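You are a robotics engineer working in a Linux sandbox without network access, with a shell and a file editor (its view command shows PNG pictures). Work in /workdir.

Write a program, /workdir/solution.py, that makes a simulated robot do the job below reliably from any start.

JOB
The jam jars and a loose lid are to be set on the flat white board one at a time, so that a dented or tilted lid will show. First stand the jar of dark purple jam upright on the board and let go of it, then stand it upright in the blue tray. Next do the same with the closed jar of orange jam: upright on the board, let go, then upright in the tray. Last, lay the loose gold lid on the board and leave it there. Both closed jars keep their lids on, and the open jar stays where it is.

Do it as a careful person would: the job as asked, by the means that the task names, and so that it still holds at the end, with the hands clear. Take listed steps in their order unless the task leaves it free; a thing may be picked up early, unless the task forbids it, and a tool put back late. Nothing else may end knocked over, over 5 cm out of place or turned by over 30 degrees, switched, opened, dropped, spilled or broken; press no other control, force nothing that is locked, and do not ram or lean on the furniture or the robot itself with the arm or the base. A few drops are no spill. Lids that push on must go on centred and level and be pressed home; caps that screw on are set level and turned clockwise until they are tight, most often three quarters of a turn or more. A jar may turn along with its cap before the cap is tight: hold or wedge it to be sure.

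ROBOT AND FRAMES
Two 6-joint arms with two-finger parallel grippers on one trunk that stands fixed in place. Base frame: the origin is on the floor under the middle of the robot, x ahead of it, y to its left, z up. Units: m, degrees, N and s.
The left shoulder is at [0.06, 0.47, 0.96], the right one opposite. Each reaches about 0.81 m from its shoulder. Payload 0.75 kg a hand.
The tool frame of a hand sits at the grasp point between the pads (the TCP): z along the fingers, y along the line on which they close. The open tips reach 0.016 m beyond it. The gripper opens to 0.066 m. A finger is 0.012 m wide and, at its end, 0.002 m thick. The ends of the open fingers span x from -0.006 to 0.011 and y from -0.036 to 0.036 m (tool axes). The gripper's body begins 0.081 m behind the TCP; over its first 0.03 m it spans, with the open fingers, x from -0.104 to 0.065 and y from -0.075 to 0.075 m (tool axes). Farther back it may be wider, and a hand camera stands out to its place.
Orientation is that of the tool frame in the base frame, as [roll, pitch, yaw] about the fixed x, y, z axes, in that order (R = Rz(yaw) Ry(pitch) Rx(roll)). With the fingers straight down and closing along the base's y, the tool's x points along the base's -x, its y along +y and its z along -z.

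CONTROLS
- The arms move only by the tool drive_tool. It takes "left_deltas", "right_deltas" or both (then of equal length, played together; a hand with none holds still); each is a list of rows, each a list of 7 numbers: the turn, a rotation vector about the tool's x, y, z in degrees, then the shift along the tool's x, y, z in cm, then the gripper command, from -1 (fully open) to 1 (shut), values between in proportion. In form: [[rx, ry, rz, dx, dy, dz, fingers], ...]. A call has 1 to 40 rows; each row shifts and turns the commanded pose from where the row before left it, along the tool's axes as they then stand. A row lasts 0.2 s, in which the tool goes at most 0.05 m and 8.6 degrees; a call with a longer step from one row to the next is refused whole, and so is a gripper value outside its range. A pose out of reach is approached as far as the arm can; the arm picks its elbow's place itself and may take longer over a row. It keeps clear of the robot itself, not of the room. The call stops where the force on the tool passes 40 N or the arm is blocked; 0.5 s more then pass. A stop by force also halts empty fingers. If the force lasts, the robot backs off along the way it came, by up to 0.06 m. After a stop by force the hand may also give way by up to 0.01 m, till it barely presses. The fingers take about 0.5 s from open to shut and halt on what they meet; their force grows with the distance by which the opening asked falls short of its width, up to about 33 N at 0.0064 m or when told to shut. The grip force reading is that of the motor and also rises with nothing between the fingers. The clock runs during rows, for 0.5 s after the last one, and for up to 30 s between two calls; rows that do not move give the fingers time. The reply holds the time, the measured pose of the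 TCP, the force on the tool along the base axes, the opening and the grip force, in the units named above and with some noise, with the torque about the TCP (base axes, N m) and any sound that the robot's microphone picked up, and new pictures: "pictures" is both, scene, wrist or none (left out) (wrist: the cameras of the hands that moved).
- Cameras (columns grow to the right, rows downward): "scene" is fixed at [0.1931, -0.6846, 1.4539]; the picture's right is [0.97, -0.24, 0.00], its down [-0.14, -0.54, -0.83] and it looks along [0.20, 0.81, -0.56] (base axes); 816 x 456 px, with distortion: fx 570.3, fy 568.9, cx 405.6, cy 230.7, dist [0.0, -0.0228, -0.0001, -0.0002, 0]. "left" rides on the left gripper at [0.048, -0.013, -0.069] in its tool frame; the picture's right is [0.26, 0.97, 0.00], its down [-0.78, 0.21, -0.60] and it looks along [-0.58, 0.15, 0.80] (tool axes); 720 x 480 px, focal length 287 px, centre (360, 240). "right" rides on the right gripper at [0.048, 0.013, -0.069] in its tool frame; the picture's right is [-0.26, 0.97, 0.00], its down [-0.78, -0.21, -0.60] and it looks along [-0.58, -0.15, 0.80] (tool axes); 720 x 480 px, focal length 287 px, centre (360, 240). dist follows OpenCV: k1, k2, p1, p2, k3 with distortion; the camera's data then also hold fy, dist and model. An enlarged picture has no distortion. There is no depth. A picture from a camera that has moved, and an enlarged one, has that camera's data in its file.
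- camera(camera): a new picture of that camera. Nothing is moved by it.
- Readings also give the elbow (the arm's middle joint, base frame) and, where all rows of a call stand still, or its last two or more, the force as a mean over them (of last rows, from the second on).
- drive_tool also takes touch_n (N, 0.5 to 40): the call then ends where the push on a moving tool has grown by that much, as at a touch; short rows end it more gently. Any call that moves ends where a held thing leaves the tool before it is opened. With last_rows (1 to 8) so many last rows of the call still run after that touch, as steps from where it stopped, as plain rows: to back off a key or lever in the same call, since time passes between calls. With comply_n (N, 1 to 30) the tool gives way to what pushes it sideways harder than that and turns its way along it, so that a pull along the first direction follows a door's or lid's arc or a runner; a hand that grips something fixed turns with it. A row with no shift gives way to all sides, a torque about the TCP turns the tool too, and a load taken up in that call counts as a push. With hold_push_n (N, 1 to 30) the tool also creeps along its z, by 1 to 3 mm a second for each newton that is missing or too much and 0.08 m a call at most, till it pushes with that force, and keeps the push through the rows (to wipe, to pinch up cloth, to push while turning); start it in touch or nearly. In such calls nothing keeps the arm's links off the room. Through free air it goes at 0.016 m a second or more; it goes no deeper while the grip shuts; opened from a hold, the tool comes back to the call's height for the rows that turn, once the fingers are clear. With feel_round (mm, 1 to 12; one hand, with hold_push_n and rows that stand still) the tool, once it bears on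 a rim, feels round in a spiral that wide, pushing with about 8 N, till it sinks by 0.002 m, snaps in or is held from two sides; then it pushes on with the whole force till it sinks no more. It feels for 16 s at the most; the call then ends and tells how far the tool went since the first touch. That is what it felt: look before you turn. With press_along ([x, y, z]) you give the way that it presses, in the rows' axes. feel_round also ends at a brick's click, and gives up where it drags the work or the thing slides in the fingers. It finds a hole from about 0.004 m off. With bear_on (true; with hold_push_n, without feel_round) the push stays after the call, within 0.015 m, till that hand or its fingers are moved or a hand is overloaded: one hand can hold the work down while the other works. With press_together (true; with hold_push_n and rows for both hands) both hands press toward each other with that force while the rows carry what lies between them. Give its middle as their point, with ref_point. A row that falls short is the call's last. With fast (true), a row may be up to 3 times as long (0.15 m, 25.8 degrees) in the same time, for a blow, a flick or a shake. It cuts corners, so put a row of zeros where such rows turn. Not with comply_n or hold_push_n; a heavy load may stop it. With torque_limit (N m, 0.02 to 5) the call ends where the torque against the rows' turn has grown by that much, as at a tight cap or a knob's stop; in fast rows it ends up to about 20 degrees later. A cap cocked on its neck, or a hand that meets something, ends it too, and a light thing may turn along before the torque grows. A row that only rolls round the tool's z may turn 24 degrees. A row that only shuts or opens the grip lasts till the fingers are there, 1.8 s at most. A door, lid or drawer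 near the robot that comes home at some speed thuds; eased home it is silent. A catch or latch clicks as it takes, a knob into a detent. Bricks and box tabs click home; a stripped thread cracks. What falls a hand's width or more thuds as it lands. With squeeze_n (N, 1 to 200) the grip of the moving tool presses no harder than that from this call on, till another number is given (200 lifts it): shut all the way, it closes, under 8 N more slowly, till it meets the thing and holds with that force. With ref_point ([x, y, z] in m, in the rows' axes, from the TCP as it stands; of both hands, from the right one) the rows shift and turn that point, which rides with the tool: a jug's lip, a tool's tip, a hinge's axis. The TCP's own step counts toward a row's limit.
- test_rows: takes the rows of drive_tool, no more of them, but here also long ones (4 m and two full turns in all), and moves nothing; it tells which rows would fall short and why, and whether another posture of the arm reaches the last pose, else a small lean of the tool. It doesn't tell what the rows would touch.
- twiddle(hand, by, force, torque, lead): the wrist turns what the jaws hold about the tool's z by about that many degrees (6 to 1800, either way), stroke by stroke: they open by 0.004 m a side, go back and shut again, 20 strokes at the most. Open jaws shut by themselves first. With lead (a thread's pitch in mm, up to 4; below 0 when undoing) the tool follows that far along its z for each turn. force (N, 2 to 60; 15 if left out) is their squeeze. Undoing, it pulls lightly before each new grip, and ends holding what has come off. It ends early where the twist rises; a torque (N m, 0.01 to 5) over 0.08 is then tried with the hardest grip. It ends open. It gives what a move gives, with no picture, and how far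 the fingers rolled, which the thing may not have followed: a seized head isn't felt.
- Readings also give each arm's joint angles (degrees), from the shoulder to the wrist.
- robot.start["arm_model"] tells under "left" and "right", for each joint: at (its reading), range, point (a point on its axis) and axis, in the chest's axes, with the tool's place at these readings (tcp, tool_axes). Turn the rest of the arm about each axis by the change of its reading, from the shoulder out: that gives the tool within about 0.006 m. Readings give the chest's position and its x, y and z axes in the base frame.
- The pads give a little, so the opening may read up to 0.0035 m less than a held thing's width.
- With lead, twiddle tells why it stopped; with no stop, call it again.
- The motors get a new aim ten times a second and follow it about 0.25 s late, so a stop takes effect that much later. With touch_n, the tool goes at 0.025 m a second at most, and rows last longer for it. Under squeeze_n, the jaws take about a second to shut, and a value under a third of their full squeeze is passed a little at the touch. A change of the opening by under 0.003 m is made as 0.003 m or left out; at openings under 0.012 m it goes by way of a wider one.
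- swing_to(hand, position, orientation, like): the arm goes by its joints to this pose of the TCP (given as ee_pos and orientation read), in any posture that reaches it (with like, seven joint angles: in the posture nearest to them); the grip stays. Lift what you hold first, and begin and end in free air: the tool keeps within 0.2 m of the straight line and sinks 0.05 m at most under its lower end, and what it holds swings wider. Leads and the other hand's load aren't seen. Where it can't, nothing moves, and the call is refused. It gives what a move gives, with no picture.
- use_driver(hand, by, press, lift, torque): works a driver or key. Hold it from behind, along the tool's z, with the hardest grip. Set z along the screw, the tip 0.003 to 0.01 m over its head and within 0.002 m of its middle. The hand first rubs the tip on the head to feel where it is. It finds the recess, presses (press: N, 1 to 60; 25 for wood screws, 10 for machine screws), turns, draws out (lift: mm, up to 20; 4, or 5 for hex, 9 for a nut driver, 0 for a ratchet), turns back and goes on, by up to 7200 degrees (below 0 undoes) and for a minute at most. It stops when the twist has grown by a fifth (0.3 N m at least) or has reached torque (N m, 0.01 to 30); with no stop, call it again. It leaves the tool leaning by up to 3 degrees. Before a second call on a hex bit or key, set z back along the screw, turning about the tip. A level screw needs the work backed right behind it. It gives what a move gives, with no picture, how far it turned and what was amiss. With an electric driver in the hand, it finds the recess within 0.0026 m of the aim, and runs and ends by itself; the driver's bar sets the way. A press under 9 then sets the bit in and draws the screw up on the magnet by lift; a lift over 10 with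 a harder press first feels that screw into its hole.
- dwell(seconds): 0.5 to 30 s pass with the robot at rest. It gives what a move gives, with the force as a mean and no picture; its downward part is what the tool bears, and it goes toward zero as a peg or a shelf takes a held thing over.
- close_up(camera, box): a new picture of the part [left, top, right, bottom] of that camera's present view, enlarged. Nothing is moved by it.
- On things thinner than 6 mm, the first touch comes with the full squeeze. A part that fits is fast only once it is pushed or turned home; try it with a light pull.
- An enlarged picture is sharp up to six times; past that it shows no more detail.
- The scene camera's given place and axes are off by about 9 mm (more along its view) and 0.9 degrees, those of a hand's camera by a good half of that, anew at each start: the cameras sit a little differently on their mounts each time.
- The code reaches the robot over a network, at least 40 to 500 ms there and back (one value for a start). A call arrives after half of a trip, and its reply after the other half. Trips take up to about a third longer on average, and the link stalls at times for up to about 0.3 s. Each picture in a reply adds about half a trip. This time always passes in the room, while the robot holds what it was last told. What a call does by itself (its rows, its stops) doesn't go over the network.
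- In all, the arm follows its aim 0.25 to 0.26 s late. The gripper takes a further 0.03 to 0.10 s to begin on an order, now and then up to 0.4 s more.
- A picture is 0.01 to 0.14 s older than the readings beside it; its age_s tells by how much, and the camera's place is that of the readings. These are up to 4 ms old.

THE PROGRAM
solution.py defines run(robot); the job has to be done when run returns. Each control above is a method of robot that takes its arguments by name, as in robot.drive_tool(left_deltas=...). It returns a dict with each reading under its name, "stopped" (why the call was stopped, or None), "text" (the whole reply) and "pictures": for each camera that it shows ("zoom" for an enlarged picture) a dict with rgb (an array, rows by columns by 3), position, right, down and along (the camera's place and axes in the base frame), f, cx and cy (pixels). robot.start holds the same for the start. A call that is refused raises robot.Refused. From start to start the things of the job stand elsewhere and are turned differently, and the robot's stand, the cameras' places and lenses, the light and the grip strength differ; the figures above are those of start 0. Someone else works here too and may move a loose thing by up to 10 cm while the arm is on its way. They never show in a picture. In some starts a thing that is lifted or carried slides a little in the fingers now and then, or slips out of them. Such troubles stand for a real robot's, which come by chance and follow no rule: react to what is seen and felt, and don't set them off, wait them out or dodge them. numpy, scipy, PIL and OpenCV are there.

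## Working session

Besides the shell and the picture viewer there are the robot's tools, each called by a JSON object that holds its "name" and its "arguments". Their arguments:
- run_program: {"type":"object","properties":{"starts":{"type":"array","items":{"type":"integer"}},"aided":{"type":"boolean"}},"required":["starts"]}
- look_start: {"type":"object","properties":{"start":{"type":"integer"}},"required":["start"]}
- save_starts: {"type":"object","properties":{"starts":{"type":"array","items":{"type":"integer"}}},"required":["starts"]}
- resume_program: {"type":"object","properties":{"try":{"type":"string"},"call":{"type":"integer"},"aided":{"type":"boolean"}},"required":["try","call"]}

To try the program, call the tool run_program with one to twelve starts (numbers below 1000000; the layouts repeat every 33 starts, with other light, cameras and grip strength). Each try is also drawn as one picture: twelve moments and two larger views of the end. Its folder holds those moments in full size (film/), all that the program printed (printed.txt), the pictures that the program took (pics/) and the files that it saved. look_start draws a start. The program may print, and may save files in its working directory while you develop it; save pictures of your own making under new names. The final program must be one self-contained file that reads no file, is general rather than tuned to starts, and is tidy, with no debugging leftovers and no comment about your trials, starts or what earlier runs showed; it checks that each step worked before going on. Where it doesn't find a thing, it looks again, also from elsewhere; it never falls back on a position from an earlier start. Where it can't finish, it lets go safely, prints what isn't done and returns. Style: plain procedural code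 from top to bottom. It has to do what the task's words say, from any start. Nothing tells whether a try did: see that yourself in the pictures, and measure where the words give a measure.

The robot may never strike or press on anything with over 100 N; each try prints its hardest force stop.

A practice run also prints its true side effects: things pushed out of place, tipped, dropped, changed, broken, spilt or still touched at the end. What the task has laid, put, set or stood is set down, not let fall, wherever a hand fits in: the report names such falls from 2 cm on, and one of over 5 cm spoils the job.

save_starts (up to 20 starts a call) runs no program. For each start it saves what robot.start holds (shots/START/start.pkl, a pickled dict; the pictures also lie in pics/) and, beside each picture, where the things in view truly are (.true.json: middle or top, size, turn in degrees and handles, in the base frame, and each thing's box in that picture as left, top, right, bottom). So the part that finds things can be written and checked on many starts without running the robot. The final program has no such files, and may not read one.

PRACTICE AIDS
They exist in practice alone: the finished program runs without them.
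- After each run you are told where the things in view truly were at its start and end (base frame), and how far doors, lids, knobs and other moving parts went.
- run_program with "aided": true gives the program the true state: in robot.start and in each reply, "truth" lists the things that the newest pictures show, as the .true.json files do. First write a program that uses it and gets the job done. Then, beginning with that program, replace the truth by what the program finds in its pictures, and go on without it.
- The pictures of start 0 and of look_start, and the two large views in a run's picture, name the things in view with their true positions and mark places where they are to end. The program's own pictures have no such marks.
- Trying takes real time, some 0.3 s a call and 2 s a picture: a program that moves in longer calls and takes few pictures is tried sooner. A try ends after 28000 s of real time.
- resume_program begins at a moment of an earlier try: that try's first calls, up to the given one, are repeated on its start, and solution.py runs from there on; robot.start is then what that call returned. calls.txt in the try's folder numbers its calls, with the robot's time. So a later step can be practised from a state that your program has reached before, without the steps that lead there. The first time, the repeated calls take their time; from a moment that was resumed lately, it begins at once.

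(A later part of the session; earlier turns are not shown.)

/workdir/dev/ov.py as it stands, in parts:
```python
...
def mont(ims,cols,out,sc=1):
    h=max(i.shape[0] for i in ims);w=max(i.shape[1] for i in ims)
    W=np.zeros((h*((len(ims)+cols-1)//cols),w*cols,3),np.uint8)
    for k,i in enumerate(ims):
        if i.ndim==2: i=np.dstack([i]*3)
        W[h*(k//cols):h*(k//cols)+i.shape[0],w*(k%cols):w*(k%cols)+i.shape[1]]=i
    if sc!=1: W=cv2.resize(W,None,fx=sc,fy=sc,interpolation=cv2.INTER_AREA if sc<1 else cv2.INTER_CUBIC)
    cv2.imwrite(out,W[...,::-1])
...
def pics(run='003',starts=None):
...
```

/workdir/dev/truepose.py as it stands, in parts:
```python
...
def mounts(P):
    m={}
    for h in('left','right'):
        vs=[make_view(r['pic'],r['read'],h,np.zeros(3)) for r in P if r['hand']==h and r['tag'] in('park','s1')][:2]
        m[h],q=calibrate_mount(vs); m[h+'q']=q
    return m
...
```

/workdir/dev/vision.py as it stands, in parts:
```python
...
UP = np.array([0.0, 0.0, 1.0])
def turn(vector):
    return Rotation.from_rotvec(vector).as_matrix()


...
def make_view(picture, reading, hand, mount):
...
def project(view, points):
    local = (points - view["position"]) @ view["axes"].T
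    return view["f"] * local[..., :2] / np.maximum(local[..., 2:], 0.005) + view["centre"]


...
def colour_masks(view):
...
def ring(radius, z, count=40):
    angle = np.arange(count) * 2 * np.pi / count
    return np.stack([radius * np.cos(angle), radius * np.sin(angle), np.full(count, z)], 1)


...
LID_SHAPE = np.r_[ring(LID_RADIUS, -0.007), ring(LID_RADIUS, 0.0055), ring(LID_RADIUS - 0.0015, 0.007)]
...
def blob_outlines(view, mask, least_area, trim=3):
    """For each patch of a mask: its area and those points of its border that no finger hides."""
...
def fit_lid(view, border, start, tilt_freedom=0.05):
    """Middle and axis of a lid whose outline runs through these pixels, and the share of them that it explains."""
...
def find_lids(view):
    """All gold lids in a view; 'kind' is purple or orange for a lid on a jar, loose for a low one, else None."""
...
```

View /workdir/m_l.png

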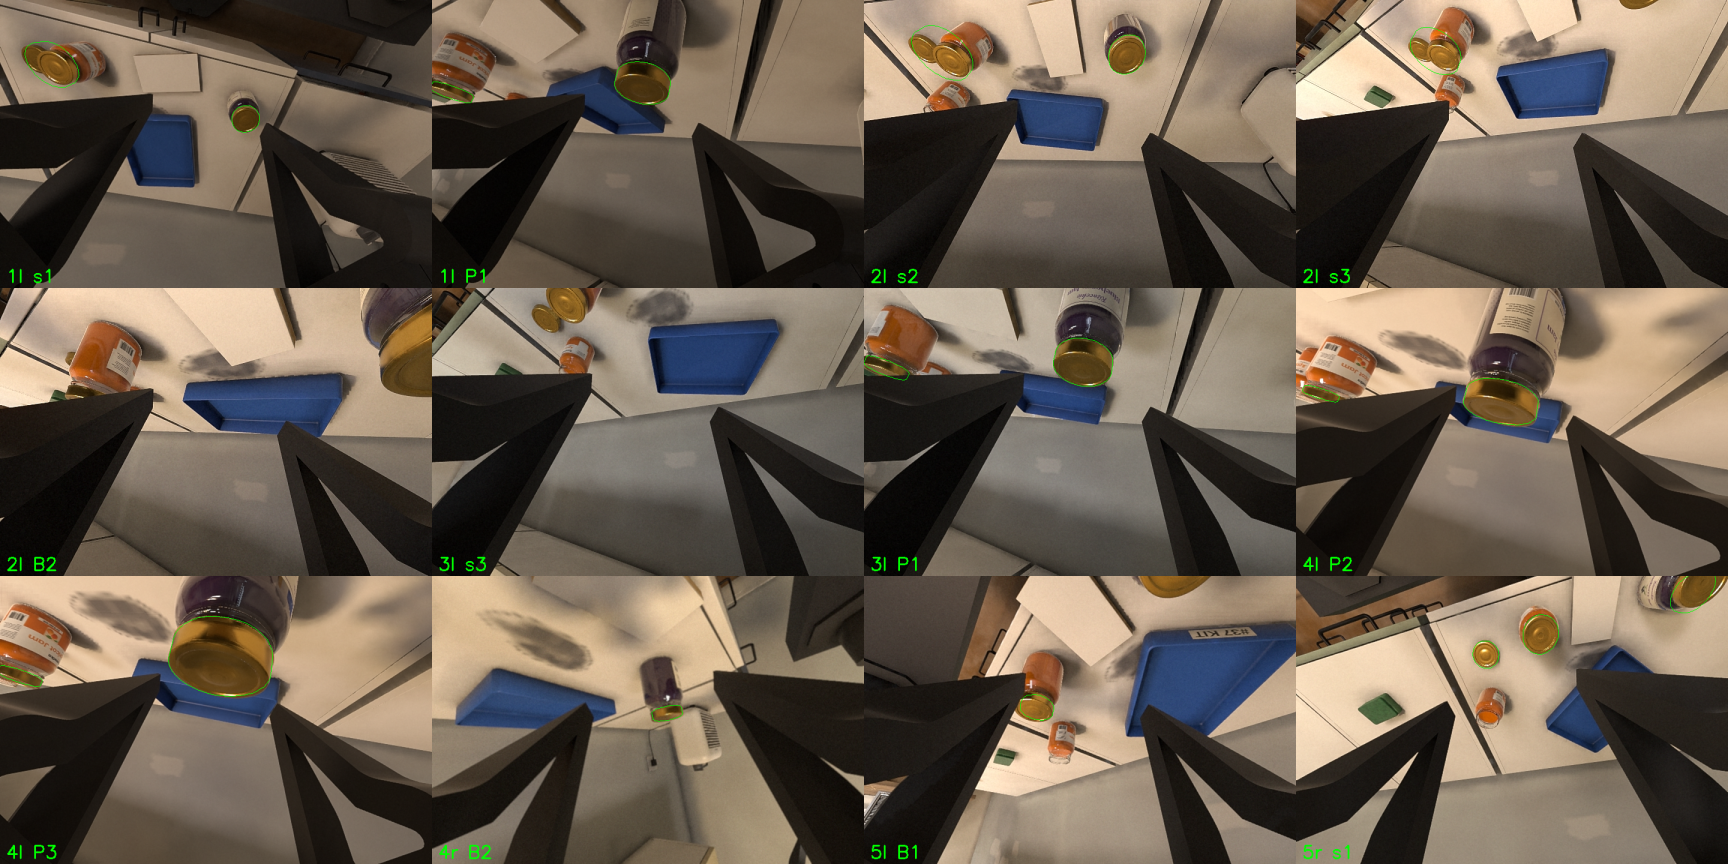

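```bash
cd /workdir; cat > dev/t.py <<'E'
import sys; sys.path.insert(0,'dev')
from truepose import *
import vision
ims=[]
rows=[]
for s in(1,2,3,4,5,7):
    P=list(pics('003',[s])); m=mounts(P)
    for k in'POL':
        o=[]
        for r in P:
            if r['tag'][0]==k and len(r['tag'])==2:
                v=make_view(r['pic'],r['read'],r['hand'],m[r['hand']]); L=find_lids(v)
                if not L: continue
                l=min(L,key=lambda l:np.linalg.norm(l['centre']-v['tcp'])); o.append((l,v))
                if (s,r['tag']) in((1,'O3'),(4,'P3'),(5,'L2'),(2,'O2')):
                    u=project(v,l['centre']).astype(int); x0,y0=max(u[0]-110,0),max(u[1]-85,0)
                    im=cv2.resize(r['pic']['rgb'][y0:y0+170,x0:x0+220],None,fx=4,fy=4,interpolation=cv2.INTER_CUBIC); im=(255*(im/255)**0.7).astype(np.uint8)
                    ax=np.cross(UP,l['axis']); hull=cv2.convexHull(((project(v,LID_SHAPE@turn(ax).T+l['centre'])-[x0,y0])*4).astype(np.float32))
                    cv2.polylines(im,[np.int32(hull)],True,(0,255,0),1); ims.append(im)
        c=np.array([l['centre'] for l,v in o]); d=np.array([np.linalg.norm(l['centre']-v['position']) for l,v in o])
        rr=(c[-1]-o[-1][1]['position'])/d[-1]
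        print(s,k,'d',d.round(3),'range diff mm',((c-c[-1])@rr*1000).round(1),'lat',((c-c[-1])@o[-1][1]['tool'][:,1]*1000).round(1),'fit',[round(l['fit'],2) for l,v in o],'tilt',[np.degrees(l['axis'][:2]).round(0).tolist() for l,v in o][-1])
mont(ims,2,'m0.png',0.8)
E
python3 dev/t.py
```

```text
1 P d [0.206 0.153 0.116] range diff mm [4.5 2.8 0. ] lat [3.8 1.  0. ] fit [np.float64(0.95), np.float64(0.98), np.float64(0.92)] tilt [-1.0, 0.0]
1 O d [0.188 0.134 0.098] range diff mm [3.7 4.5 0. ] lat [ 5.  -0.9  0. ] fit [np.float64(0.97), np.float64(0.93), np.float64(0.92)] tilt [3.0, -1.0]
1 L d [0.187 0.118] range diff mm [1.3 0. ] lat [7. 0.] fit [np.float64(0.89), np.float64(0.87)] tilt [2.0, -2.0]
2 P d [0.189 0.135 0.1  ] range diff mm [4.8 3.4 0. ] lat [-0.4 -0.   0. ] fit [np.float64(0.93), np.float64(0.99), np.float64(0.83)] tilt [-0.0, -0.0]
2 O d [0.201 0.146 0.109] range diff mm [5.2 3.5 0. ] lat [ 1.6 -1.1  0. ] fit [np.float64(1.0), np.float64(1.0), np.float64(0.92)] tilt [1.0, -2.0]
2 L d [0.201 0.131] range diff mm [2.6 0. ] lat [2.4 0. ] fit [np.float64(0.89), np.float64(0.77)] tilt [-0.0, -4.0]
3 P d [0.195 0.143 0.107] range diff mm [4.3 4.2 0. ] lat [2.  0.7 0. ] fit [np.float64(0.95), np.float64(1.0), np.float64(0.89)] tilt [0.0, -0.0]
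3 O d [0.2   0.15  0.112] range diff mm [4.2 3.3 0. ] lat [1.3 2.1 0. ] fit [np.float64(0.96), np.float64(1.0), np.float64(0.96)] tilt [-3.0, -1.0]
3 L d [0.201 0.129] range diff mm [5.5 0. ] lat [-1.1  0. ] fit [np.float64(0.93), np.float64(0.9)] tilt [-3.0, -0.0]
4 P d [0.201 0.149 0.112] range diff mm [4.2 3.4 0. ] lat [ 2.  -2.5  0. ] fit [np.float64(0.94), np.float64(1.0), np.float64(0.96)] tilt [-2.0, -3.0]
4 O d [0.196 0.143 0.105] range diff mm [5.7 4.1 0. ] lat [0.7 0.1 0. ] fit [np.float64(0.95), np.float64(0.99), np.float64(0.94)] tilt [0.0, 1.0]
4 L d [0.195 0.124] range diff mm [3.1 0. ] lat [0.7 0. ] fit [np.float64(0.97), np.float64(0.75)] tilt [-0.0, 1.0]
5 P d [0.192 0.143 0.105] range diff mm [3.3 3.6 0. ] lat [-3.2  0.4  0. ] fit [np.float64(0.94), np.float64(0.94), np.float64(0.84)] tilt [1.0, 2.0]
5 O d [0.188 0.137 0.1  ] range diff mm [3.4 2.7 0. ] lat [ 1.4 -1.9  0. ] fit [np.float64(0.98), np.float64(1.0), np.float64(0.92)] tilt [1.0, -3.0]
5 L d [0.191 0.12 ] range diff mm [3. 0.] lat [3.4 0. ] fit [np.float64(0.95), np.float64(0.88)] tilt [-1.0, -3.0]
7 P d [0.197 0.144 0.107] range diff mm [4.8 5.2 0. ] lat [1.2 2.  0. ] fit [np.float64(0.94), np.float64(0.99), np.float64(0.88)] tilt [3.0, 0.0]
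7 O d [0.203 0.151 0.112] range diff mm [4.2 3.1 0. ] lat [0.6 0.9 0. ] fit [np.float64(0.94), np.float64(1.0), np.float64(0.89)] tilt [-2.0, 0.0]
7 L d [0.205 0.134] range diff mm [2.3 0. ] lat [-0.2  0. ] fit [np.float64(0.86), np.float64(0.58)] tilt [1.0, -4.0]
```

View /workdir/m0.png

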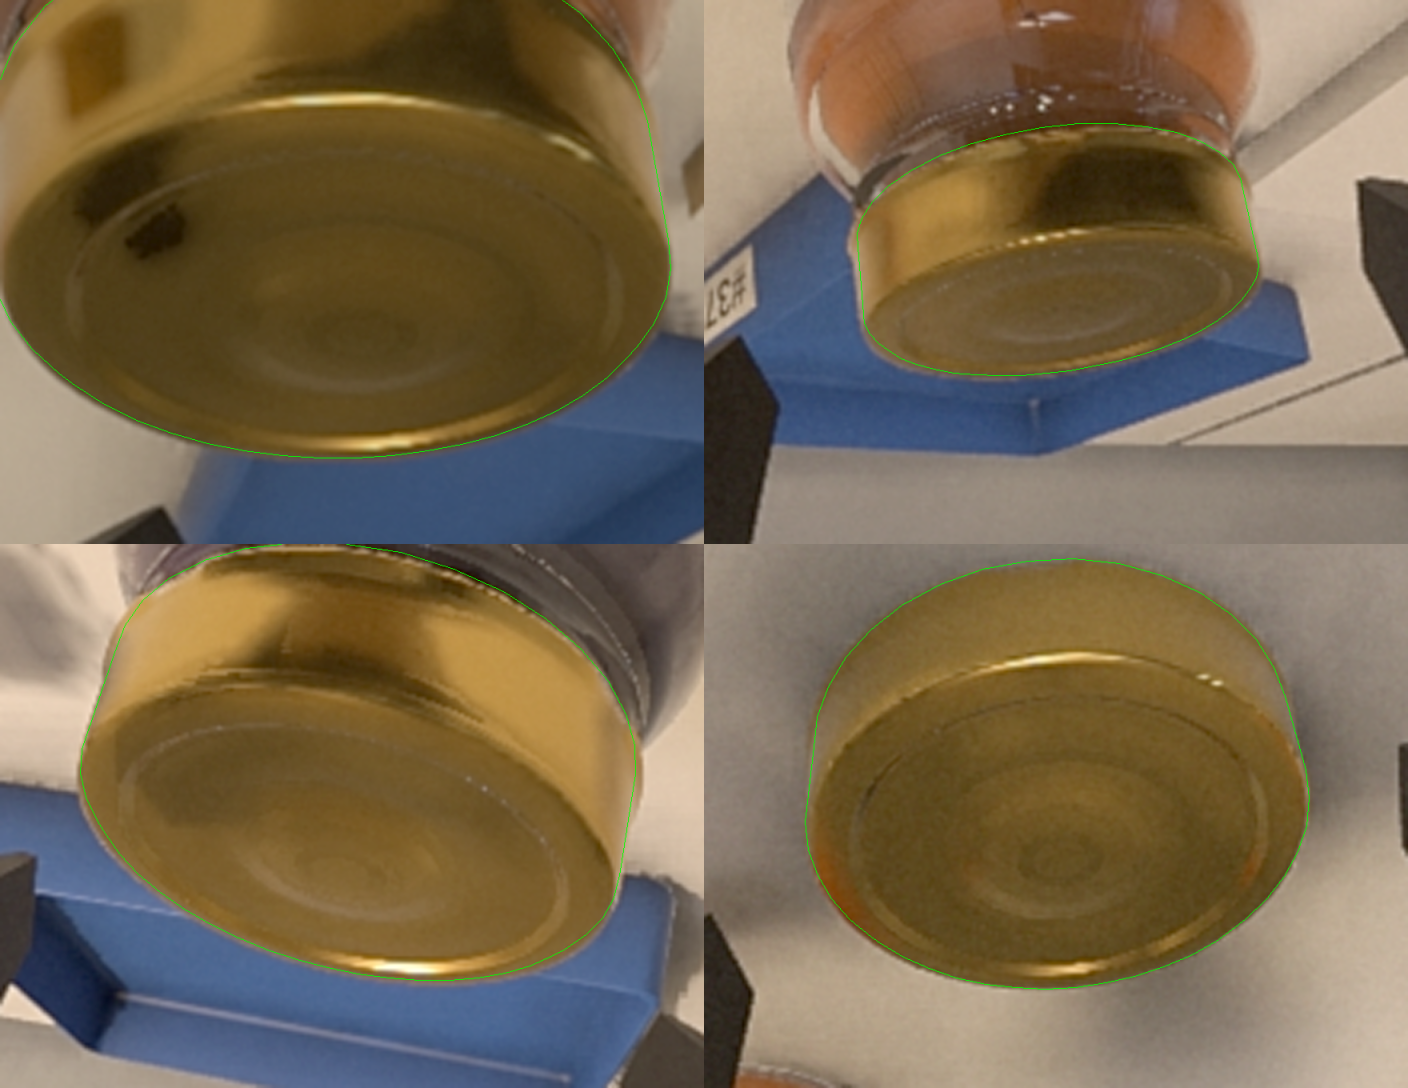

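```bash
cd /workdir; cat > dev/t.py <<'E'
import sys; sys.path.insert(0,'dev')
from truepose import *
import vision
G=[]
for s in(1,2,3,4,5,7):
    P=list(pics('003',[s])); m=mounts(P)
    for k in'POL':
        o=[]
        for r in P:
            if r['tag'][0]==k and len(r['tag'])==2:
                v=make_view(r['pic'],r['read'],r['hand'],m[r['hand']]); L=find_lids(v)
                l=min(L,key=lambda l:np.linalg.norm(l['centre']-v['tcp']))
                b=min(blob_outlines(v,colour_masks(v)['gold'],250,5),key=lambda cb:np.linalg.norm(cb[0].mean(0)-project(v,l['centre'])))[1]
                o.append((l['centre'],b,v))
        G.append(o)
for r,h,e,tp in((.0305,.007,.0015,0),(.0297,.007,.0015,0),(.0295,.007,.0015,0),(.0295,.0066,.0015,0),(.0295,.007,.0007,0),(.0295,.0066,.0007,0),(.0298,.0066,.0007,.0005),(.0293,.0066,.0007,0),(.0295,.0063,.0007,0)):
    vision.LID_SHAPE=np.r_[ring(r-tp,-h),ring(r,h-e),ring(r-e,h)]; A=[];B=[];F=[];C=[]
    for o in G:
        f=[fit_lid(v,b,c) for c,b,v in o]; c=np.array([l['centre'] for l in f]); rr=c[-1]-o[-1][2]['position']; rr/=np.linalg.norm(rr)
        d=(c-c[-1])@rr*1000; F+=[l['fit'] for l in f]
        if len(o)==3: A.append(d[:2])
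        else: B.append(d[0])
    print(r,h,e,tp,np.mean(A,0).round(1),np.std(A,0).round(1),np.mean(B).round(1),np.mean(F).round(3))
E
python3 dev/t.py
```

```text
0.0305 0.007 0.0015 0 [4.4 3.6] [0.7 0.7] 2.9 0.925
0.0297 0.007 0.0015 0 [2.1 2.7] [0.7 0.7] 1.2 0.928
0.0295 0.007 0.0015 0 [1.5 2.5] [0.7 0.7] 0.8 0.929
0.0295 0.0066 0.0015 0 [1.4 2.5] [0.7 0.7] 0.6 0.923
0.0295 0.007 0.0007 0 [1.5 2.3] [0.7 0.7] 0.9 0.936
0.0295 0.0066 0.0007 0 [1.4 2.3] [0.7 0.7] 0.7 0.932
0.0298 0.0066 0.0007 0.0005 [1.5 2.1] [0.7 0.7] 0.9 0.931
0.0293 0.0066 0.0007 0 [0.9 2.1] [0.7 0.7] 0.3 0.933
0.0295 0.0063 0.0007 0 [1.4 2.3] [0.7 0.7] 0.6 0.926
```

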